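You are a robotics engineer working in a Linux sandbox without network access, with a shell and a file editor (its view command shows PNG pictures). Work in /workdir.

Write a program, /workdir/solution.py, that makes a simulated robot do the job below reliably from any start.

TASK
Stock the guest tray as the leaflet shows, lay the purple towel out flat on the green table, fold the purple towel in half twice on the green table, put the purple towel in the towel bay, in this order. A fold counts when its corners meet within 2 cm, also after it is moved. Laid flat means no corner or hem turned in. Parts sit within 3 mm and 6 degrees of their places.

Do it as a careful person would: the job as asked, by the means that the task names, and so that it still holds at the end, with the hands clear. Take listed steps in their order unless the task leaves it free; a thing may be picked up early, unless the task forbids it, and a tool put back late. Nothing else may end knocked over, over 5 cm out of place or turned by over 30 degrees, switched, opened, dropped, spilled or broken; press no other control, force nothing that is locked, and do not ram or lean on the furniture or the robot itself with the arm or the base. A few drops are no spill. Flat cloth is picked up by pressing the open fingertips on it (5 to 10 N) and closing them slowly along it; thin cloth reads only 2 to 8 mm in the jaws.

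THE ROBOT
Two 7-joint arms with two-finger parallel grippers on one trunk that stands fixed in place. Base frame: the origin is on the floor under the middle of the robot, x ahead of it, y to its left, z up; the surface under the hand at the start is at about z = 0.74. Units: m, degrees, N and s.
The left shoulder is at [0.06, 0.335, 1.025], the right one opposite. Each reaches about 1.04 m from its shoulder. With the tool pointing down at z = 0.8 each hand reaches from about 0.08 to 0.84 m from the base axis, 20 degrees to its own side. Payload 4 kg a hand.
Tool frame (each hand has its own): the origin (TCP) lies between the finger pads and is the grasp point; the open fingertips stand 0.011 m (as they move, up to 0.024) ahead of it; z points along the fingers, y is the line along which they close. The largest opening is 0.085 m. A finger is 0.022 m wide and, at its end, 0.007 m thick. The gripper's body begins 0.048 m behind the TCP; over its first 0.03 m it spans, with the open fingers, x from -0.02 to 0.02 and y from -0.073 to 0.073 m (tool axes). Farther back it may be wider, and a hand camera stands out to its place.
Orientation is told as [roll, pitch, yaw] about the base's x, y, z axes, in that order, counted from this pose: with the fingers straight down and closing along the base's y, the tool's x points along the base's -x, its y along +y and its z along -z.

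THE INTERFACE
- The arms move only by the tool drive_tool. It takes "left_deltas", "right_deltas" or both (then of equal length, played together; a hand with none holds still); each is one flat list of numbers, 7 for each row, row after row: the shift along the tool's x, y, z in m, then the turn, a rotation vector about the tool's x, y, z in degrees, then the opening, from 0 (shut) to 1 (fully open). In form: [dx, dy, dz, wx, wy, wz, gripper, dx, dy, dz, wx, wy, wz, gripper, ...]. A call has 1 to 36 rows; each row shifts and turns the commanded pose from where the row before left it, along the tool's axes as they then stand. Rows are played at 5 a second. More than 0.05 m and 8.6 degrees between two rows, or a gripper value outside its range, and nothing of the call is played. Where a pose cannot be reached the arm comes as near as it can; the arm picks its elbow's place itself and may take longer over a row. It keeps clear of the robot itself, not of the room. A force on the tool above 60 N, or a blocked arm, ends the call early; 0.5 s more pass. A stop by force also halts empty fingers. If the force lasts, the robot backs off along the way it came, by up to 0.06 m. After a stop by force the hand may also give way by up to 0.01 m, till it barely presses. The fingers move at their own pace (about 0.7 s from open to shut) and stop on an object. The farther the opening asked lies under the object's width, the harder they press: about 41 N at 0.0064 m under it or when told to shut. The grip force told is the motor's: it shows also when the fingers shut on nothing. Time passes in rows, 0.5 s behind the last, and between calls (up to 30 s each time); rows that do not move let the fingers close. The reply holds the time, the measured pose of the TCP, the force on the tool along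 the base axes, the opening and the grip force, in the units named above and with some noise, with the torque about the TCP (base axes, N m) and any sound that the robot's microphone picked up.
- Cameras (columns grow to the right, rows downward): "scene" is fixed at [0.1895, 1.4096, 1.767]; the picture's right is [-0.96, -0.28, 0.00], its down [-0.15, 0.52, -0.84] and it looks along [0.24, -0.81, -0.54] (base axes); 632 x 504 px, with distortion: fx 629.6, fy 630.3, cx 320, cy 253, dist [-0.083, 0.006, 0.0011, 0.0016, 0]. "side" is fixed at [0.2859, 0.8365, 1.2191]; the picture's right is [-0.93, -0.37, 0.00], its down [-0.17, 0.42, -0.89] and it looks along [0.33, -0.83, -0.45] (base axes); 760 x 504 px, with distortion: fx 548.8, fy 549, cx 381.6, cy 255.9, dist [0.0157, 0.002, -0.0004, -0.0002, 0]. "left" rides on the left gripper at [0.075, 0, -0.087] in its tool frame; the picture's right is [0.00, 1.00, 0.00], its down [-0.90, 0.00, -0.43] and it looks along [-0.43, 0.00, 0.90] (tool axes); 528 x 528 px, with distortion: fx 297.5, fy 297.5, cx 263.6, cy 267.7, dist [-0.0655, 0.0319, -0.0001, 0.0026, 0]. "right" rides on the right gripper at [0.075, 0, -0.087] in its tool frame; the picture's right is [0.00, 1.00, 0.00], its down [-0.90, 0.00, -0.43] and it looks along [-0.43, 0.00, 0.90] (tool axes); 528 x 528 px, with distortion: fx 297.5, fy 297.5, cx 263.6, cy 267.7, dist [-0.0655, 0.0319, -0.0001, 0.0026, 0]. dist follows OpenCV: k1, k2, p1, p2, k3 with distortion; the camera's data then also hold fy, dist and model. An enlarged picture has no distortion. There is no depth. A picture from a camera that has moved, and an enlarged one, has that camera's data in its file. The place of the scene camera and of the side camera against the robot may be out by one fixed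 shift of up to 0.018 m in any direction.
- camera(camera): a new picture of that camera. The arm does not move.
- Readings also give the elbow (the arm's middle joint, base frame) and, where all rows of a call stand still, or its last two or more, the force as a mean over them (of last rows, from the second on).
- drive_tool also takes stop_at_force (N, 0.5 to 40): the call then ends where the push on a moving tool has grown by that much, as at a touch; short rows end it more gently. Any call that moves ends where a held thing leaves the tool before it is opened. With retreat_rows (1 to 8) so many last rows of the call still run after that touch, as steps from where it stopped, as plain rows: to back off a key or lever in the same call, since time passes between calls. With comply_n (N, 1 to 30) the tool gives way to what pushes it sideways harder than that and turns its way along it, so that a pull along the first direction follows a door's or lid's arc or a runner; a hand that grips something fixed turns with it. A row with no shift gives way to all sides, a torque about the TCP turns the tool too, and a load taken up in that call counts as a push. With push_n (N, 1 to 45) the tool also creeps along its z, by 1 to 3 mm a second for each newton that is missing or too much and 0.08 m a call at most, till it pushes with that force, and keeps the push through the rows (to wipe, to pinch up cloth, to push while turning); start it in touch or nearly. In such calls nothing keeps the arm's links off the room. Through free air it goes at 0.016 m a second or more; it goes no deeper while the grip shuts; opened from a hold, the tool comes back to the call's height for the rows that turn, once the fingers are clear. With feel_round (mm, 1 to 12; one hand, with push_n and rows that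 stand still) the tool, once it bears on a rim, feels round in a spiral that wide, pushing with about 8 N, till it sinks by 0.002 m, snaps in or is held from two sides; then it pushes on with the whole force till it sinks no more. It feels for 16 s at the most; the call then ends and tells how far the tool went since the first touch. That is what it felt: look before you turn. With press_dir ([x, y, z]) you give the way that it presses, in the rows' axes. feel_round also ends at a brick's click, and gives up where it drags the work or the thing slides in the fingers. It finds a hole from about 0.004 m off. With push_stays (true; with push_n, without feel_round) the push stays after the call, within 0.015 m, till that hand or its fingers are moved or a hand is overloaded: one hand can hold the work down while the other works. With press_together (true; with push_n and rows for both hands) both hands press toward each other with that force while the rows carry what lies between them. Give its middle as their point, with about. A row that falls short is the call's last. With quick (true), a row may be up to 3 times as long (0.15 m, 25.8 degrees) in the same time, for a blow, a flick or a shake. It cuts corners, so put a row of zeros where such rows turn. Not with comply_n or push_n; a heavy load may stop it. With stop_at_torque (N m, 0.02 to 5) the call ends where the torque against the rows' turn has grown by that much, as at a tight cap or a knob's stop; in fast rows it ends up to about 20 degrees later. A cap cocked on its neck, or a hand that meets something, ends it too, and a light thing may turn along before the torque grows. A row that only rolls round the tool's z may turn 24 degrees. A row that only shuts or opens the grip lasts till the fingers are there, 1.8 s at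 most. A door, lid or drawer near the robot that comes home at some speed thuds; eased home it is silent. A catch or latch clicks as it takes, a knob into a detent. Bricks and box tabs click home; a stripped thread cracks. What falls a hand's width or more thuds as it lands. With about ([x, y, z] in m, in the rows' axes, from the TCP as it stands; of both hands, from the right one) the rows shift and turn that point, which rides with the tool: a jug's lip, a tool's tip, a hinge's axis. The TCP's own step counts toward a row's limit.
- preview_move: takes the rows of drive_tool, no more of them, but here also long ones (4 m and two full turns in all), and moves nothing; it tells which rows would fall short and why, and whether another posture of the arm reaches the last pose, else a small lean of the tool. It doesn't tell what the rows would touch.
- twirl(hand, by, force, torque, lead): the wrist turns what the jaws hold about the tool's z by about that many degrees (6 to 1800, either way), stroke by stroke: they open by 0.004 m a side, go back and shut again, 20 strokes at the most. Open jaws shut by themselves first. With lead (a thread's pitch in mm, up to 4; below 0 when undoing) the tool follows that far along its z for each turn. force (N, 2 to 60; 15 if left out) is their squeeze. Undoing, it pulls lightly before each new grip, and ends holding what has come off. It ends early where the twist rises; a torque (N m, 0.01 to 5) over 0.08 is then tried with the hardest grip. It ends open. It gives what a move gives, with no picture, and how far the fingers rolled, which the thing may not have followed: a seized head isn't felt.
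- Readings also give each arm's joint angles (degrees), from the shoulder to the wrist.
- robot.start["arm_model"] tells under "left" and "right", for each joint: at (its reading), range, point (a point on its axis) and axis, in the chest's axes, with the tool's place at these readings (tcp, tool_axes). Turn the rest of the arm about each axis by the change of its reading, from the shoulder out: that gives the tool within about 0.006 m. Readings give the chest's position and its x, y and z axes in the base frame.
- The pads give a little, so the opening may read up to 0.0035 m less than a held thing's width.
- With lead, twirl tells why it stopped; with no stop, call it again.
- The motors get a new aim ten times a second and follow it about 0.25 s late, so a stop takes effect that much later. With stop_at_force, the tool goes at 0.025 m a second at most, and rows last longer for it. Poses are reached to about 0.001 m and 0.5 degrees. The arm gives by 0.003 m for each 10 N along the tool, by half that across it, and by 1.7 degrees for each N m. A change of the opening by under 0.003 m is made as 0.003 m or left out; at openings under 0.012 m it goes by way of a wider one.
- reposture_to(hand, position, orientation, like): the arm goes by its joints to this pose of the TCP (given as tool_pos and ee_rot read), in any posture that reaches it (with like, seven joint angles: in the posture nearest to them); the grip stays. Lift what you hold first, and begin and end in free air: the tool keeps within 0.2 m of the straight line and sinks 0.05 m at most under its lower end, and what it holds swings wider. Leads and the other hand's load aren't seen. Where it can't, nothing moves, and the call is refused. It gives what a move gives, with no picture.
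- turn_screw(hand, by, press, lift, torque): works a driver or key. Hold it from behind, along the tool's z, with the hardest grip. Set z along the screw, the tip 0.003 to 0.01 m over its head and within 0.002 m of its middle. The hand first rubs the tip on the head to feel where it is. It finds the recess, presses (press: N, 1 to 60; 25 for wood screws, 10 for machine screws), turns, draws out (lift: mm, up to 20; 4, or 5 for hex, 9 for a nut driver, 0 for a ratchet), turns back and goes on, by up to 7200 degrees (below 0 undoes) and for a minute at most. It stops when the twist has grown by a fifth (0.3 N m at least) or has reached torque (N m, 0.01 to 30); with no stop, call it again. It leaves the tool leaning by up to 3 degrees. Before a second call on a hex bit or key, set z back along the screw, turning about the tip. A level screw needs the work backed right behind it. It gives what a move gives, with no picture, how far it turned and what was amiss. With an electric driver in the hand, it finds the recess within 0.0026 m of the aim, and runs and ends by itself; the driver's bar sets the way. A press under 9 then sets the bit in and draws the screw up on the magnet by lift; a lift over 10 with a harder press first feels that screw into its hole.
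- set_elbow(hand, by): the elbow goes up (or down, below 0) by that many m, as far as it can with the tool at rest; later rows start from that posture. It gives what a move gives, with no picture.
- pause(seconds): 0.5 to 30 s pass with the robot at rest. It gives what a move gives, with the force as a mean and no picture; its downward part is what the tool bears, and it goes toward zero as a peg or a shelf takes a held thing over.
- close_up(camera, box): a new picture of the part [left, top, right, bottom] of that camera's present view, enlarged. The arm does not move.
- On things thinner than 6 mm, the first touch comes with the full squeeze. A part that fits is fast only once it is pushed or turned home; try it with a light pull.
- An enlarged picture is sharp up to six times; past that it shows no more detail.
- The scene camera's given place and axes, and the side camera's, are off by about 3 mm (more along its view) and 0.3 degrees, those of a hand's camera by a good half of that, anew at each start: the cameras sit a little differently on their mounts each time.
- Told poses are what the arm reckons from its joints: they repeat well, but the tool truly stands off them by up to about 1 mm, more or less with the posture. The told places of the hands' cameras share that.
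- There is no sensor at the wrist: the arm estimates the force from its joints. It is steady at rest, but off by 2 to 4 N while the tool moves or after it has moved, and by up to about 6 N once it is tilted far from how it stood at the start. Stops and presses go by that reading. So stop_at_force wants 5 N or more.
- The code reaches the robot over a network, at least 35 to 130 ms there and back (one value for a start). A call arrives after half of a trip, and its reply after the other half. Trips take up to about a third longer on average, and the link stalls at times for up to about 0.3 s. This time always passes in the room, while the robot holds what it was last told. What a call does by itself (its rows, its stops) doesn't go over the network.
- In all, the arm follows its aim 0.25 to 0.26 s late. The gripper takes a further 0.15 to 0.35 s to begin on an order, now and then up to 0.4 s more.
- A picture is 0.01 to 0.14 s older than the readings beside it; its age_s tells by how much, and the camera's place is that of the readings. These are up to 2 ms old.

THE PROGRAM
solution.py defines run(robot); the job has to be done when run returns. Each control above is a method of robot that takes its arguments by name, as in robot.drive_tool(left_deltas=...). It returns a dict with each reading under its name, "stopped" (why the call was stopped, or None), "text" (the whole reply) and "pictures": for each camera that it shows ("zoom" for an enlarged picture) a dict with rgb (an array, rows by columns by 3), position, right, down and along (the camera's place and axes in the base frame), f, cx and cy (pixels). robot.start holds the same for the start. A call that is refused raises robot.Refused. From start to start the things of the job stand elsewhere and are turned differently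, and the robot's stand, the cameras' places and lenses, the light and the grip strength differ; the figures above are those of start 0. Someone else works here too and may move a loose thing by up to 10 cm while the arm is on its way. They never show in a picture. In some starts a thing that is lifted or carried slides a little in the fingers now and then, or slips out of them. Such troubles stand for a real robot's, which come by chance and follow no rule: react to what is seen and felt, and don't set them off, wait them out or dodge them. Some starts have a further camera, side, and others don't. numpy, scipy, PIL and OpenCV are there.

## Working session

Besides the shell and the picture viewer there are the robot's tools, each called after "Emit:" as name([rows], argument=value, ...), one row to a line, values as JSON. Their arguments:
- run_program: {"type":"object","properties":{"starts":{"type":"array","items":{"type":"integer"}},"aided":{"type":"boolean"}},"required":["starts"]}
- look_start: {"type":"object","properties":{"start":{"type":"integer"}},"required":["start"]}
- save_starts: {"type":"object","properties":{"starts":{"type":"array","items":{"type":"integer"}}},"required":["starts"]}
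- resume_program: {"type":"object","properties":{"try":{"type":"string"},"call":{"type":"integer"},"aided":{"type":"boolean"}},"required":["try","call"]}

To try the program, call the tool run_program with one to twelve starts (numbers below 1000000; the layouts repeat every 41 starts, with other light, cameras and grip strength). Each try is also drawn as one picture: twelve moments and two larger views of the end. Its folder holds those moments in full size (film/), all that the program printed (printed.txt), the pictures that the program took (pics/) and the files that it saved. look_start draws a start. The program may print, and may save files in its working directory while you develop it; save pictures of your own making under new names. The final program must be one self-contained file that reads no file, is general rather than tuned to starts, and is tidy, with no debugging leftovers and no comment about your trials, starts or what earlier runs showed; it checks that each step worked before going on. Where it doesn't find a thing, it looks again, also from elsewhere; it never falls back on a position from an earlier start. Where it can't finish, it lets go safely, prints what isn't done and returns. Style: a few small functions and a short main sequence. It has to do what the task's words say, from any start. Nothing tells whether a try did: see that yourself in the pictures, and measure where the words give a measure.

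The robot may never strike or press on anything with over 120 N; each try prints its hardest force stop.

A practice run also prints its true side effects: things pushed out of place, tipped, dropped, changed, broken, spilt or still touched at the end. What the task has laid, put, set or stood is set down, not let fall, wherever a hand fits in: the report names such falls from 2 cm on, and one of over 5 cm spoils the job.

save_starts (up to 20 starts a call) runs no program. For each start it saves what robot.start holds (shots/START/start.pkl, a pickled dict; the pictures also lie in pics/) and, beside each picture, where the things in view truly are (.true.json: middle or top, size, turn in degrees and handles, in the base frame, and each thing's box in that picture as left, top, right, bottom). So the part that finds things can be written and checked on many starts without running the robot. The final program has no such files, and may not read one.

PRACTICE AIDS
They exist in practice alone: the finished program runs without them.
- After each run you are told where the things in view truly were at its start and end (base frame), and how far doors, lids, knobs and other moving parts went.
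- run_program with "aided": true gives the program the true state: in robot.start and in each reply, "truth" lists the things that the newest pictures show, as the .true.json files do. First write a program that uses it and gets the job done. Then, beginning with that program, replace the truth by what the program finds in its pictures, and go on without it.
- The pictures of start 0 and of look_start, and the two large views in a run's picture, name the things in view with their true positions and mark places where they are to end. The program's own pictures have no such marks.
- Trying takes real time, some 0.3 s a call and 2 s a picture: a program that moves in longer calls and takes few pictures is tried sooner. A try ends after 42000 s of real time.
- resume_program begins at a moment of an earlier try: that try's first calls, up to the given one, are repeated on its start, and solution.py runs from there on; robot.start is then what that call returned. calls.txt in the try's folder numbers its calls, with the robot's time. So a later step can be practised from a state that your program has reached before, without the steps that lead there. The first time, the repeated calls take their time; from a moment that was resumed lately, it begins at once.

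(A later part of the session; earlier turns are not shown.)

```bash
cd /workdir && cat build.sh && wc -l src/*.py && cat src/y_var.py && cat src/a_geometry.py src/b_motion.py
```

```text
#!/bin/bash
# dev build: all sources; "./build.sh final" strips the dev lines and files
cd /workdir
if [ "$1" = final ]; then cat $(ls src/*.py | grep -v '/y_') | grep -v '#dev$' > solution.py; else cat src/*.py > solution.py; fi
python3 -c "import solution" && wc -l solution.py
  108 src/a_geometry.py
  158 src/b_motion.py
  106 src/c_shapes.py
  303 src/d_vision.py
  198 src/e_scene.py
  243 src/f_planning.py
  317 src/g_parts.py
  385 src/h_towel.py
   61 src/y_dev.py
    1 src/y_var.py
   65 src/z_main.py
 1945 total
DEV.update(only=None, film=(), slips=0, faults=0, goon=False, attempts=6)  #dev
"""Stock the guest tray, then flatten, fold and stow the towel.

The left hand fetches each part to a free spot of the table, and the right hand seats it in the
tray. Everything is located by fitting shape models to the pictures of the hand cameras.
Units are metres, degrees and newtons; poses are 4 x 4 matrices in the base frame.
"""
import copy
import itertools
from contextlib import suppress
from dataclasses import dataclass, replace
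from functools import cached_property, lru_cache
from operator import itemgetter

import cv2
import numpy as np
from scipy import ndimage
from scipy.spatial.transform import Rotation

X, Y, Z = np.eye(3)
TABLE = 0.74
JAWS = 0.085
DOWN = np.diag([-1.0, 1.0, -1.0])


class Trouble(Exception):
    """A step did not work out; the scene has to be looked at again."""


# ---------------------------------------------------------------- geometry

def unit(v):
    return v / np.maximum(np.linalg.norm(v, axis=-1, keepdims=True), 1e-12)


def flat(v):
    return np.asarray(v, float) * (1, 1, 0)


def distance(a, b):
    return float(np.linalg.norm(np.asarray(a) - b))


def heading(v):
    return np.degrees(np.arctan2(v[1], v[0]))


def nearest_turn(angle, to):
    """The same direction as this angle, within half a turn of another."""
    return to + (angle - to + 180) % 360 - 180


def angle_between(a, b):
    return np.degrees(np.arccos(np.clip(unit(a) @ unit(b), -1, 1)))


def turn(axis, degrees=1.0):
    return Rotation.from_rotvec(np.asarray(axis, float) * degrees, degrees=True).as_matrix()


def rotvec(rotation):
    return Rotation.from_matrix(rotation).as_rotvec(degrees=True)


def pose(position=(0, 0, 0), rotation=np.eye(3)):
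    result = np.eye(4)
    result[:3, :3], result[:3, 3] = rotation, position
    return result


def place(frame, points):
    return np.asarray(points) @ frame[:3, :3].T + frame[:3, 3]


def moved(frame, shift):
    return pose(shift) @ frame


def inverse(frame):
    return np.linalg.inv(frame)


def swing(start, end):
    """The shortest rotation, as a vector in degrees, that takes one direction to another."""
    return unit(np.cross(start, end)) * angle_between(start, end)


def tilt_of(frame):
    return angle_between(frame[:3, 2], Z)


def lies(frame):
    return abs(frame[2, 2]) < 0.5


def levelled(rotation):
    """The nearest rotation that has one of its axes upright."""
    axis = rotation[:, abs(rotation[2]).argmax()]
    return turn(swing(axis, Z * np.sign(axis[2]))) @ rotation


def tool_pose(position, yaw, lean=(0, 0, 0)):
    return pose(position, turn(lean) @ turn(Z, yaw) @ DOWN)


def yaw_and_lean(tool):
    lean = swing(-Z, tool[:3, 2])
    return heading(turn(lean).T @ tool[:3, :3] @ -X), lean


# ---------------------------------------------------------------- moving the arms

UPPER_ARM, FOREARM, WRIST_TO_TOOL = 0.421, 0.314, 0.3095


def tip_ahead(width):
    """How far the fingertips stand ahead of the tool point at this opening."""
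    return 0.024 - 0.013 * (width / JAWS) ** 2


class Hand:
    """One arm: the pose that it was last sent to, and the rows that wait to be played."""

    def __init__(self, arms, name, side):
        self.arms, self.name, self.side = arms, name, side
        self.shoulder = np.array([0.06, 0.335 * side, 1.025])
        self.opening = min(self.reading('width'), JAWS)
        self.load = self.held = None  # the part in the jaws, and its pose in the tool's frame
        self.resume()

    @property
    def other(self):
        return self.arms.hands[self.side > 0]

    def reading(self, what):
        return self.arms.latest[f'{self.name}_{what}']

    def measured(self):
        rotation = Rotation.from_euler('xyz', self.reading('ee_rot'), degrees=True).as_matrix()
        return pose(self.reading('tool_pos'), rotation @ DOWN)

    def holds(self):
        return self.reading('grip_force') > 5 and self.reading('width') > self.opening + 0.001

    def resume(self):
        """Carry on from where the arm really is."""
        self.rows, self.aim = [], self.measured()
        self.yaw = self.unwound(self.aim, self.reading('joint angles')[6])

    def wrist_and_elbow(self, tool):
        """Where they are from the shoulder at this pose, with the elbow up."""
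        arm = tool[:3, 3] - WRIST_TO_TOOL * tool[:3, 2] - self.shoulder
        along = min((arm @ arm + UPPER_ARM ** 2 - FOREARM ** 2) / (2 * np.linalg.norm(arm)), UPPER_ARM)
        return arm, unit(arm) * along + unit(Z - unit(arm) * unit(arm)[2]) * np.sqrt(UPPER_ARM ** 2 - along ** 2)

    def posture(self, tool):
        """Bearing, span, wrist bend, forearm roll and wrist winding at this pose, with the elbow up."""
        arm, elbow = self.wrist_and_elbow(tool)
        hinge = np.cross(tool[:3, 2], arm - elbow) @ tool[:3, :3]
        winding = nearest_turn(self.side * (90 - heading(hinge)), 15)
        roll = angle_between(tool[:3, :3] @ hinge, np.cross(arm, Z))
        return heading(arm), np.linalg.norm(arm), angle_between(arm - elbow, tool[:3, 2]), roll, winding

    def unwound(self, tool, winding=15):
        """The yaw of a pose, counted so that the wrist is wound about this much there."""
        bearing, *_, exact = self.posture(tool)
        return nearest_turn(yaw_and_lean(tool)[0], bearing + 180 - self.side * nearest_turn(exact, winding))

    def reaches(self, tool):
        _, span, bend, roll, winding = self.posture(tool)
        return 0.275 < span < 0.72 and 18 < bend < 110 and roll < 85 and -158 < winding < 178

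    def path(self, start, yaw, goal, stride, rows=1):
        """Evenly spaced poses from start (at this unwound yaw) to goal, and the yaw at the end."""
        end = self.unwound(goal)
        if abs(nearest_turn(end, yaw) - yaw) < 5:
            end = nearest_turn(end, yaw)
        lean, last_lean = yaw_and_lean(start)[1], yaw_and_lean(goal)[1]
        turning = np.hypot(end - yaw, distance(lean, last_lean)) * 1.06
        count = int(max(rows, np.ceil(distance(start[:3, 3], goal[:3, 3]) / stride), np.ceil(turning / 8)))
        return [tool_pose(start[:3, 3] + (goal[:3, 3] - start[:3, 3]) * t, yaw + (end - yaw) * t,
                          lean + (last_lean - lean) * t) for t in np.arange(1, count + 1) / count], end

    def step(self, goal, opening=None):
        """Queue one row."""
        change = inverse(self.aim) @ goal
        self.opening = self.opening if opening is None else float(np.clip(opening, 0, JAWS))
        self.rows.append([*change[:3, 3], *rotvec(change[:3, :3]), self.opening / JAWS])
        self.aim = goal

    def go(self, goal, opening=None, stride=0.045, rows=1):
        """Queue a straight move."""
        poses, self.yaw = self.path(self.aim, self.yaw, goal, stride, rows)
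        for each in poses:
            self.step(each, opening)
        return self

    def shift(self, by, opening=None, stride=0.045):
        return self.go(moved(self.aim, by), opening, stride)

    def grip(self, opening):
        self.step(self.aim, opening)
        self.play()

    def reposture(self, tool):
        """Go to a pose by the joints, ending with the elbow up."""
        bearing, _, bend, _, winding = self.posture(tool)
        angles = Rotation.from_matrix(tool[:3, :3] @ DOWN).as_euler('xyz', degrees=True)
        self.arms.call('reposture_to', hand=self.name, position=tool[:3, 3].tolist(), orientation=angles.tolist(),
                       like=[-float(bearing), 20, 0, 80, 0, float(bend), float(winding)])
        self.resume()

    def play(self, **options):
        return self.arms.play(**options)

    def arrive(self):
        """Run the queued rows, and raise the elbow again if it has sunk on the way."""
        self.play()
        sunk = self.shoulder[2] + self.wrist_and_elbow(self.aim)[1][2] - self.reading('elbow')[2]
        if sunk > 0.035:
            note('elbow', self.name, round(sunk, 3), self.reading('joint angles'))  #dev
            with suppress(Trouble):
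                self.arms.call('set_elbow', hand=self.name, by=float(sunk))
            self.resume()
            note('   ->', self.reading('joint angles'))  #dev


class Arms:
    """Plays the queued rows of both hands together and keeps the newest readings."""

    def __init__(self, robot):
        self.robot, self.latest = robot, robot.start
        self.left, self.right = self.hands = Hand(self, 'left', 1), Hand(self, 'right', -1)

    def call(self, control, **arguments):
        try:
            reply = getattr(self.robot, control)(**arguments)
        except self.robot.Refused as refusal:
            for hand in self.hands:
                hand.resume()
            raise Trouble(f'{control} was refused: {refusal}') from refusal
        self.latest = reply if 'left_tool_pos' in reply else self.latest
        return reply

    def play(self, **options):
        """Run the queued rows. With options the tool may feel its way; tells why it stopped."""
        inject(self, options)  #dev
        movers = [hand for hand in self.hands if hand.rows]
        stopped = None
        while not stopped and any(hand.rows for hand in movers):
            count = min(36, max(len(hand.rows) for hand in movers))
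            deltas = {}
            for hand in movers:
                rows = (hand.rows + [[0] * 6 + [hand.opening / JAWS]] * count)[:count]
                deltas[f'{hand.name}_deltas'] = [float(value) for row in rows for value in row]
                hand.rows = hand.rows[count:]
            stopped = self.call('drive_tool', **deltas, **options)['stopped']
        for hand in movers:
            error = inverse(hand.aim) @ hand.measured()
            if not options and (np.linalg.norm(error[:3, 3]) > 0.012 or np.linalg.norm(rotvec(error[:3, :3])) > 5):
                stopped = stopped or f'the {hand.name} hand fell short'
            hand.resume()
        if stopped and 'force on the tool changed' not in stopped and 'feel_round' not in options: note('stopped:', stopped, [l for l in self.latest['text'].split('\n') if 'reach' in l])  #dev
        if stopped and not options:
            raise Trouble(stopped)
        return stopped
```

```bash
cd /workdir && cat src/c_shapes.py src/d_vision.py
```

```text
# ---------------------------------------------------------------- shapes (sizes given in mm)

def loop(length, width, corner, height, at=(0, 0)):
    """The outline of a level rectangle with rounded corners."""
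    points = []
    for quarter, (sx, sy) in enumerate([(1, 1), (-1, 1), (-1, -1), (1, -1)]):
        for angle in np.radians(90 * quarter + np.linspace(0, 90, 2 + int(min(corner, 10)))):
            points.append([at[0] + sx * (length / 2 - corner) + corner * np.cos(angle),
                           at[1] + sy * (width / 2 - corner) + corner * np.sin(angle), height])
    return np.array(points) / 1000


def ring(diameter, height, at=(0, 0)):
    return loop(diameter, diameter, diameter / 2, height, at)


def prism(length, width, corner, bottom, top, at=(0, 0)):
    return np.vstack([loop(length, width, corner, bottom, at), loop(length, width, corner, top, at)])


def lathed(*profile):
    return np.vstack([ring(diameter, height) for diameter, height in profile])


@dataclass(eq=False)
class Shape:
    """Convex solids, rims that are darker inside, and a colour range (hue, saturation, value)."""
    solids: list
    rims: list
    colour: tuple
    symmetry: int  # the turn after which it looks the same; 0 if round
    blocks: list = None  # what the hand must avoid, if not the solids
    label: tuple = None  # the angles from its -y between which a bottle is lettered

    @cached_property
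    def points(self):
        return np.vstack(self.solids)

    @cached_property
    def size(self):
        return np.ptp(self.points, axis=0)

    @cached_property
    def middle(self):
        return Z * (self.points[:, 2].min() + self.size[2] / 2)

    def lit(self, attitude):
        """The same shape, allowed to look brighter if it is tipped over, with its sides to the light."""
        return self if attitude[2, 2] > 0.7 else replace(self, colour=(*self.colour[:2], (self.colour[2][0], 1.5)))

    def bare(self, above=0):
        """The same shape in any colour, and only as much of it as stands above a height."""
        return replace(self, solids=[np.maximum(solid, (-1, -1, above)) for solid in self.solids], colour=ANY_COLOUR)


ANY_COLOUR = ((0, 360), (0, 1), (0, 9))


def bottle(colour, label):
    return Shape([lathed((28, 0), (30, 1), (30, 65), (20, 71.5)), lathed((20, 71.5), (20, 86))], [], colour, 0, label=label)


CUP = Shape([lathed((55, 0), (56, 1), (56, 74.3), (54.6, 75))], [ring(50, 75)], ((125, 175), (0.18, 0.6), (0.08, 0.62)), 0)
LID = Shape([lathed((46, 0), (48, 6)), lathed((58, 6), (58, 9), (16, 13)), lathed((15, 13), (15, 26), (13, 28))], [],
            ((110, 190), (0.02, 0.32), (0.5, 1.5)), 0)
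BOX = Shape([np.vstack([prism(24, 18, 1, 0.7, 159.3), prism(22.6, 16.6, 0.5, 0, 160)]), prism(23.4, 17.4, 0.5, 159.6, 159.7)], [],
            ((37, 85), (0.14, 0.52), (0.23, 1.3)), 180)
DISH = Shape([np.vstack([loop(65, 41, 1.5, 0), loop(71.4, 47.4, 4.7, 1.3), prism(74, 50, 6, 4.5, 18)])], [loop(68.6, 44.6, 3, 18)],
             ((0, 360), (0, 0.15), (0.55, 1.5)), 180)
SOAP = Shape([np.vstack([prism(62, 38, 5, 3, 21), prism(56, 32, 2, 0, 24)])], [], ((38, 75), (0.42, 1), (0.45, 1.5)), 180)
BLUE_BOTTLE = bottle(((178, 225), (0.25, 1), (0.25, 1.3)), (-59, 61))
PINK_BOTTLE = bottle(((320, 375), (0.14, 0.8), (0.25, 1.3)), (-57, 51))
LEAFLET = Shape([np.vstack([loop(420, 193, 0, 0), loop(420, 2, 0, 265, (0, 70))])], [], ((0, 360), (0, 0.16), (0.5, 1.5)), 360,
                [prism(420, 193 - 0.63 * low, 0, low, low + 26.5, (0, 0.315 * low)) for low in np.arange(10) * 26.5])
PADS = Shape([prism(21.8, 37.5, 4.9, 42.6, 49.05)[:, [0, 2, 1]] * (1, side, 1) + (0.0004, 0, -0.008) for side in (1, -1)],
             [], ANY_COLOUR, 360)

TRAY_TOP = 26
CUP_HOLE, DISH_RECESS, BAY = (-62, 135), (-58, 66), (0, -70)
BOX_SLOTS, BOTTLE_HOLES = [(12, 142), (72, 142)], [(14, 66), (76, 66)]
TRAY = Shape([prism(210, 350, 0.5, 0, TRAY_TOP)],
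             [ring(57.6, TRAY_TOP, CUP_HOLE), loop(75.6, 51.6, 0, TRAY_TOP, DISH_RECESS), loop(198, 198, 0, TRAY_TOP, BAY)]
             + [loop(25.6, 19.6, 0, TRAY_TOP, at) for at in BOX_SLOTS]
             + [ring(31.5, TRAY_TOP, at) for at in BOTTLE_HOLES], ((15, 44), (0.33, 0.85), (0.15, 1.1)), 360,
             [prism(210, 350, 0, 0, 5)] + [prism(*size, 0, 0, TRAY_TOP, at) for size, at in [
                 ((210, 146), (0, 102)), ((210, 6), (0, -172)), ((6, 350), (102, 0)), ((6, 350), (-102, 0))]])
BOARD = Shape([prism(200, 300, 0, 0, 7)], [], ((0, 360), (0, 0.3), (0.14, 0.52)), 180)
HOLDER = Shape([prism(36, 30, 0, 0, 20)], [], None, 180)
TOWEL_COLOUR = ((235, 300), (0.12, 1), (0.08, 1.2))
TABLE_COLOUR = ((120, 168), (0.12, 0.32), (0.45, 1.05))


def hand_blocks(width):
    """Boxes (low corner, high corner) in the tool frame that hold the gripper at this opening."""
    inner, tip = width * 500, tip_ahead(width) * 1000
    finger = [((-8, inner, tip - 8), (8, inner + 7, tip)),
              ((-11, inner, tip - 38), (11, inner + 7, tip - 3)),
              ((-8, inner, tip - 38), (8, inner + 13, tip - 8)),
              ((-18, max(inner - 1, 0), tip - 60), (18, inner + 31, tip - 38)),
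              ((-20, 0, -100), (20, 64 + inner / 4.5, -48))]
    mirrored = [((a[0], -b[1], a[2]), (b[0], -a[1], b[2])) for a, b in finger]
    behind = [((-55, -38, -125), (38, 38, -80)), ((38, -24, -122), (102, 24, -82)),
              ((-47, -47, -300), (47, 47, -125)), ((47, -45, -170), (82, 45, -138))]
    return np.array(finger + mirrored + behind) / 1000


# ---------------------------------------------------------------- pictures

CAMERA_MOUNT = np.array([0.075, 0, -0.087])
FAINT_EDGE = 0.005
SURE, LIKELY = 0.74, 0.42  # match scores
by_score = itemgetter(0)
CELL = 0.004
GRID = np.array([[(x, y, TABLE) for y in np.arange(-0.92, 0.8, CELL)] for x in np.arange(0.16, 1.08, CELL)])


class View:
    """An undistorted picture from a hand camera, with a mask of where the gripper is not."""

    def __init__(self, picture, tool, width, mount, balance=1):
        lens = np.array([[picture['f'], 0, picture['cx']], [0, picture.get('fy', picture['f']), picture['cy']], [0, 0, 1]])
        self.rgb = cv2.undistort(np.float32(picture['rgb'][..., :3] / 255 * balance), lens, np.array(picture.get('dist', [0.0] * 5)))
        self.position = place(tool, mount)
        self.matrix = lens @ np.array([picture['right'], picture['down'], picture['along']])
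        self.free = np.ones(self.rgb.shape[:2], np.uint8)
        for block in hand_blocks(width)[:10]:
            corners = np.array(list(itertools.product(*block.T)))
            self.fill(self.free, place(tool, corners), 0)
        self.free = cv2.erode(self.free, np.ones((5, 5), np.uint8), borderValue=0)

    def depth(self, points):
        return (points - self.position) @ self.matrix[2]

    def project(self, points):
        scaled = (points - self.position) @ self.matrix.T
        return scaled[..., :2] / np.maximum(scaled[..., 2:], 0.004)

    def pixels_per_metre(self, point):
        return np.linalg.norm(np.cross(self.matrix[0], self.matrix[2])) / max(self.depth(point), 0.05)

    def on_level(self, pixels, height):
        """Where the rays through these pixels meet a level plane."""
        rays = np.insert(np.asarray(pixels, float), 2, 1, axis=-1) @ np.linalg.inv(self.matrix).T
        return self.position + rays * (height - self.position[2]) / np.minimum(rays[..., 2:], -1e-3)

    def fill(self, image, points, value):
        cv2.fillConvexPoly(image, cv2.convexHull(np.int32(np.round(self.project(points)))), value)

    def sees(self, points):
        return sample(self.free, self.project(points), cv2.INTER_NEAREST) > 0

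    def without(self, things):
        """The same view with the outlines of these things masked out."""
        view = copy.copy(self)
        view.free = self.free.copy()
        for thing in things:
            for solid in thing.shape.solids:
                grown = solid + 0.002 * unit(solid - solid.mean(0))
                self.fill(view.free, place(thing.frame, grown), 0)
        view.edges = self.edges * view.free
        return view

    def table_colour(self):
        pixels = np.argwhere(self.free[::6, ::6])[:, ::-1] * 6
        x, y, _ = self.on_level(pixels, TABLE).T
        colours = self.rgb[pixels[:, 1], pixels[:, 0]][(x > 0.3) & (x < 0.85) & (abs(y) < 0.65)]
        greenness = np.log(colours[:, 1] / (np.maximum(colours[:, 0], colours[:, 2]) + 0.02) + 0.02)
        return np.median(colours[greenness > np.percentile(greenness, 65)], axis=0)

    def coloured(self, colour):
        """The mask of the pixels within a colour range."""
        (low, high), saturation, value = colour
        hue, s, v = np.moveaxis(self.hsv, -1, 0)
        return np.float32(((hue - low) % 360 <= high - low) & (s >= saturation[0]) & (s <= saturation[1])
                          & (v >= value[0]) & (v <= value[1])) * self.free

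    @cached_property
    def hsv(self):
        return cv2.cvtColor(cv2.GaussianBlur(self.rgb, (0, 0), 1.0), cv2.COLOR_RGB2HSV)

    @cached_property
    def tones(self):
        """Brightness and two colour differences; the colours weigh more, as shadows lack them."""
        mix = np.float32([[0.33, 0.34, 0.33], [1.5, -1.5, 0], [0.75, 0.75, -1.5]])
        return cv2.GaussianBlur(np.sqrt(self.rgb + 0.02) @ mix.T, (0, 0), 0.7)

    @cached_property
    def edges(self):
        """How much each pixel looks like an edge, for eight directions of its normal."""
        across, down = (cv2.Sobel(self.tones, cv2.CV_32F, *order, scale=1 / 8) for order in ((1, 0), (0, 1)))
        total = (across ** 2 + down ** 2).sum(-1)
        maps = []
        for angle in np.float32(np.arange(8) * np.pi / 8):
            power = ((across * np.cos(angle) + down * np.sin(angle)) ** 2).sum(-1)
            maps.append(cv2.GaussianBlur((power / (total + FAINT_EDGE ** 2)) ** 2, (0, 0), 0.8) * self.free)
        return np.array(maps)


def sample(image, pixels, method=cv2.INTER_LINEAR):
    grid = np.float32(pixels).reshape(-1, pixels.shape[-2] if pixels.ndim > 2 else 1, 2)
    return cv2.remap(image, grid, None, method).reshape(pixels.shape[:-1] + image.shape[2:])


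def along_loop(view, corners):
    """Points on a closed line, evenly spaced in and around the picture, and its outward normals there."""
    sides = np.roll(corners, -1, axis=0) - corners
    pieces = 1 + int(abs(sides).max() / 0.02)
    corners = np.vstack([*(corners[:, None] + sides[:, None] * np.arange(pieces)[:, None] / pieces), corners[0]])
    pixels = view.project(corners)
    near = np.clip(pixels, -150, np.array(view.free.shape[::-1]) + 150)
    run = np.concatenate([[0], np.cumsum(np.linalg.norm(np.diff(near, axis=0), axis=1) + 1e-6)])
    count = int(np.clip(run[-1] / 3, 8, 200))
    side, part = np.divmod(np.interp((np.arange(count) + 0.5) * run[-1] / count, run, np.arange(len(run))), 1)
    side, sense = np.int32(side), np.sign(cv2.contourArea(np.float32(pixels), True))
    return corners[side] + part[:, None] * np.diff(corners, axis=0)[side], unit(np.diff(pixels, axis=0)[side, ::-1] * (sense, -sense))


def outline(shape, frame, view):
    """The edges of a shape in a view: points, picture normals and whether each lies on a rim."""
    found, covers = [], []
    for solid in sorted((place(frame, solid) for solid in shape.solids), key=lambda s: distance(s.mean(0), view.position)):
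        pixels = np.float32(view.project(solid))
        hull = cv2.convexHull(pixels, returnPoints=False)[:, 0]
        points, normals = along_loop(view, solid[hull])
        shown = np.array([all(cv2.pointPolygonTest(cover, tuple(pixel), True) < -1 for cover in covers)
                          for pixel in view.project(points)])
        found.append((points[shown], normals[shown], np.zeros(shown.sum(), bool)))
        covers.append(pixels[hull])
    if unit(view.position - place(frame, 2 * shape.middle)) @ frame[:3, 2] > 0.15:
        for rim in shape.rims:
            points, normals = along_loop(view, place(frame, rim))
            found.append((points, normals, np.ones(len(points), bool)))
    return [np.concatenate(column) for column in zip(*found)]


def nearest_edges(view, pixels, normals, on_rim, reach):
    """How far along each normal the picture's edge lies, in pixels, and how clear it is (0 to 1)."""
    steps = np.arange(-reach - 1, reach + 1.1, 0.5)
    lines = pixels[:, None] + normals[:, None] * steps[:, None]
    sideways = normals[:, None, ::-1] * (1, -1)
    profile = sum(sample(view.tones, lines + sideways * side) for side in (-1, 0, 1)) / 3
    slope = profile[:, 2:] - profile[:, :-2]
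    strength = np.where(on_rim[:, None], np.maximum(slope[..., 0], 0), np.linalg.norm(slope, axis=-1))
    before, here, after, steps = strength[:, :-2], strength[:, 1:-1], strength[:, 2:], steps[2:-2]
    clarity = here / (here + 3 * FAINT_EDGE) * (here >= before) * (here > after)
    best = np.arange(len(pixels)), np.argmax(clarity * np.exp(-0.5 * (steps / reach) ** 2), axis=1)
    bend = np.minimum(before + after - 2 * here, -1e-9)[best]
    return steps[best[1]] + np.clip(0.25 * (before - after)[best] / bend, -0.25, 0.25), clarity[best] ** 2


def refine(shape, frame, views, slack, axes=np.eye(3)):
    """Fit a shape's edges to the pictures. Slack: how far it may shift (mm) and turn on each axis."""
    scaled = np.kron(np.eye(2), axes) / np.concatenate([np.array(slack[:3]) / 1000, np.radians(slack[3:])])
    stiffness, change = scaled @ scaled.T, np.zeros(6)
    for reach in (4, 3, 3, 2, 2, 1.5, 1.5):
        middle = place(frame, shape.middle)
        system, pull = stiffness, -stiffness @ change
        for view in views:
            points, normals, on_rim = outline(shape, frame, view)
            pixels = view.project(points)
            offsets, weights = nearest_edges(view, pixels, normals, on_rim, reach)
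            weights *= view.sees(points) / (1 + (2.5 * offsets / reach) ** 2) ** 2
            gain = (normals @ view.matrix[:2] - (normals * pixels).sum(1)[:, None] * view.matrix[2]) / view.depth(points)[:, None]
            gain = np.hstack([gain, np.cross(points - middle, gain)])
            system, pull = system + gain.T @ (gain * weights[:, None]), pull + gain.T @ (offsets * weights)
        step = np.linalg.solve(system, pull)
        change += step
        frame = pose(middle + step[:3], turn(np.degrees(step[3:]))) @ pose(-middle) @ frame
    return frame


def likeness(shape, frame, layers, shifts):
    """How well the pictures show the shape's edges and colour (0 to 1), for each shift of it."""
    edge, tint, weight = 0, 0, np.full(len(shifts), 1e-9)
    middle = place(frame, shape.middle)
    for view, edges, colour in layers:
        if view.depth(middle) < 0.03:
            continue
        points, normals, on_rim = outline(shape, frame, view)
        enough = min(0.6, 100 / len(points))
        stride = 1 + len(points) // 110 if len(shifts) > 1 else 1
        points, normals, on_rim = points[::stride], normals[::stride], on_rim[::stride]
        pixels = np.clip(np.round(view.project(points + shifts[:, None])), 0, np.array(colour.shape[::-1]) - 1)
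        columns, rows = np.moveaxis(np.int32(pixels), -1, 0)
        directions = np.int32(np.round(np.arctan2(normals[:, 1], normals[:, 0]) / np.pi * 8)) % 8
        seen = view.free[rows, columns].mean(1)
        trust = seen ** 2 / view.depth(middle)
        edge = edge + trust * edges[directions, rows, columns].mean(1) / np.maximum(seen, enough)
        inner = view.project((points + 0.35 * (middle - points))[::2] + shifts[:, None])
        filled = sample(colour, inner).mean(1) / np.maximum(sample(view.free, inner).mean(1), 0.05)
        tint, weight = tint + trust * np.minimum(filled / 0.6, 1), weight + trust
    return edge * (0.2 + 0.8 * tint / weight) / weight


def sweep(shape, guesses, views, radius, pitch, shun=()):
    """Slide each guess over a level grid; (score, pose) for the best place of each, best first."""
    steps = np.arange(-round(radius / pitch), round(radius / pitch) + 1) * pitch
    shifts = np.array([(x, y, 0) for x in steps for y in steps])
    layers = []
    for view in views:
        blur = np.ones((1 + 2 * int(0.6 * pitch * view.pixels_per_metre(guesses[0][:3, 3])),) * 2, np.uint8)
        layers.append((view, np.array([cv2.dilate(edges, blur) for edges in view.edges]), view.coloured(shape.colour)))
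    found = []
    for guess in guesses:
        scores = likeness(shape, guess, layers, shifts)
        for other in shun:
            scores[np.linalg.norm(place(guess, shape.middle) + shifts - other, axis=1) < 0.022] = 0
        found.append((scores.max(), moved(guess, shifts[scores.argmax()])))
    return sorted(found, key=by_score, reverse=True)


def rocked(shape, frame, turns):
    """The pose turned about the shape's middle by each of these rotation vectors."""
    middle = place(frame, shape.middle)
    return [pose(middle, turn(by)) @ pose(-middle) @ frame for by in turns]


def match(shape, guesses, views, radius, slack, shun=(), axes=np.eye(3)):
    """The score and pose of the best fit within a radius of one of the guesses."""
    coarse = min(shape.size.max() / 30, radius / 3)
    fine = min(coarse / 2.3, 2.5 / max(view.pixels_per_metre(guesses[0][:3, 3]) for view in views))
    rough = [frame for _, frame in sweep(shape, guesses, views, radius, coarse, shun)[:4]]
    if min(slack[3:5]) > 5:
        rough += rocked(shape, rough[0], [turn(Z, yaw) @ X * tilt for tilt in (8, 16) for yaw in range(0, 360, 45)])
    close = [frame for _, frame in sweep(shape, rough, views, 1.9 * coarse, fine, shun)[:4]]
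    fitted = [refine(shape, frame, views, slack, axes) for frame in close]
    return sweep(shape, fitted, views, 0, 1e-4, shun)[0]


def contrast(view, frame, points, plain, normals):
    """How much whiter points on a part are than plain ones near them, and how squarely the view faces them."""
    whiteness = np.log(view.rgb.min(-1) + 0.05)
    points, plain = place(frame, points), place(frame, plain)
    facing = (unit(view.position - points) * (normals @ frame[:3, :3].T)).sum(-1) * view.sees(points) * view.sees(plain)
    return (sample(whiteness, view.project(points)) - sample(whiteness, view.project(plain))).mean(0), facing.mean(0)


def by_label(shape, frame, view):
    """A bottle's pose, spun so that its label is where the view shows it, or else on the hidden side."""
    normals = np.array([turn(Z, angle) @ -Y for angle in range(360)])
    band = 0.015 * normals + Z * np.arange(0.042, 0.0515, 0.001)[:, None, None]
    ink, facing = contrast(view, frame, band, band * (1, 1, 0.5) + 0.035 * Z, normals)
    evidence = (np.clip(ink, 0, 0.16) - 0.08) * np.maximum(unit(facing) - 0.02, 0) ** 2 - 1e-4 * unit(facing)
    spins = (np.arange(360)[:, None] + np.arange(*shape.label)) % 360
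    return frame @ pose(rotation=turn(Z, evidence[spins].sum(1).argmax()))


def by_print(frame, views):
    """A toothbrush box's pose, turned end for end if its dark characters are not on its upper half."""
    normals = np.array([Y, -Y])
    marks = np.array([(x, 0, z) for x in (-0.006, -0.004, 0.004, 0.006) for z in np.arange(0.105, 0.14, 0.002)])[:, None] + 0.009 * normals
    seen = [contrast(view, frame, marks, marks * (1, 1, -1) + 0.16 * Z, normals) for view in views]
    lighter = sum(ink @ np.maximum(facing - 0.1, 0) for ink, facing in seen)
    return frame @ pose(0.16 * Z, turn(Y, 180)) if lighter > 0 else frame


def overhead(views, images, points):
    """The mean of some picture-sized images at these points, over the views that show them."""
    total = sum(sample(image, view.project(points)) for view, image in zip(views, images))
    return total / np.maximum(sum(view.sees(points) * 1.0 for view in views), 1)


def candidates(shape, views, height, zone):
    """Points at this height where the shape's colour and edges come together, likeliest first."""
    points, cells = flat(GRID) + Z * height, shape.size.max() / CELL
    evidence = [view.coloured(shape.colour) * cv2.blur(view.edges.max(0), (5, 5)) for view in views]
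    density = ndimage.gaussian_filter(overhead(views, evidence, points) * zone, cells / 3.5)
    peaks = (density == ndimage.maximum_filter(density, int(0.6 * cells))) & (density > 0.08 * density.max())
    return points[peaks][np.argsort(-density[peaks])]


def resting(shape, rotation, point, floor):
    """The pose in which the shape, so turned, lies on a floor with its middle over a point."""
    frame = pose(flat(point), rotation) @ pose(-shape.middle)
    return moved(frame, Z * (floor - place(frame, shape.points)[:, 2].min()))


def best_of(matches):
    """The first match that is beyond doubt, or else the best one."""
    best = 0, None
    for score, frame in matches:
        best = (score, frame) if score > best[0] else best
        if score > SURE:
            break
    return best


def search(shape, views, zone, tip, floor, slack, tries, shun=()):
    """Matches for a shape that rests on a floor within a zone, tipped by a given rotation."""
    size = shape.size.max()
    upright = abs(tip[2, 2]) > 0.99
    yaws = np.arange(0, (shape.symmetry or 1) if upright else 360, 7.5 if size > 0.2 or not upright else 15)
    height = place(resting(shape, tip, Z, floor), shape.middle)[2]
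    for point in candidates(shape, views, height, zone)[:tries]:
        near = [view for view in views if view.sees(point + flat(shape.points)).any()]
        guesses = [resting(shape, turn(Z, yaw) @ tip, point, floor) for yaw in yaws]
        yield match(shape.lit(tip), guesses, near, 0.45 * size, slack, shun) if near else (0, None)


def camera_mount(shots):
    """Where a hand camera really sits on its hand, from how it shows the open fingertips."""
    picture, tool, _ = shots[-1]
    brightest = np.max([shot[0]['rgb'] for shot in shots], axis=0)
    view = View({**picture, 'rgb': np.clip(brightest, 85, 150)}, tool, JAWS, CAMERA_MOUNT)
    view.free[:] = 1
    guesses = [moved(tool, Z * height) for height in np.arange(-0.005, 0.0051, 0.001)]
    fitted = refine(PADS, sweep(PADS, guesses, [view], 0.006, 0.0004)[0][1], [view], (3, 3, 3, 0.05, 0.05, 0.05))
    return CAMERA_MOUNT - place(inverse(tool), fitted[:3, 3])
```

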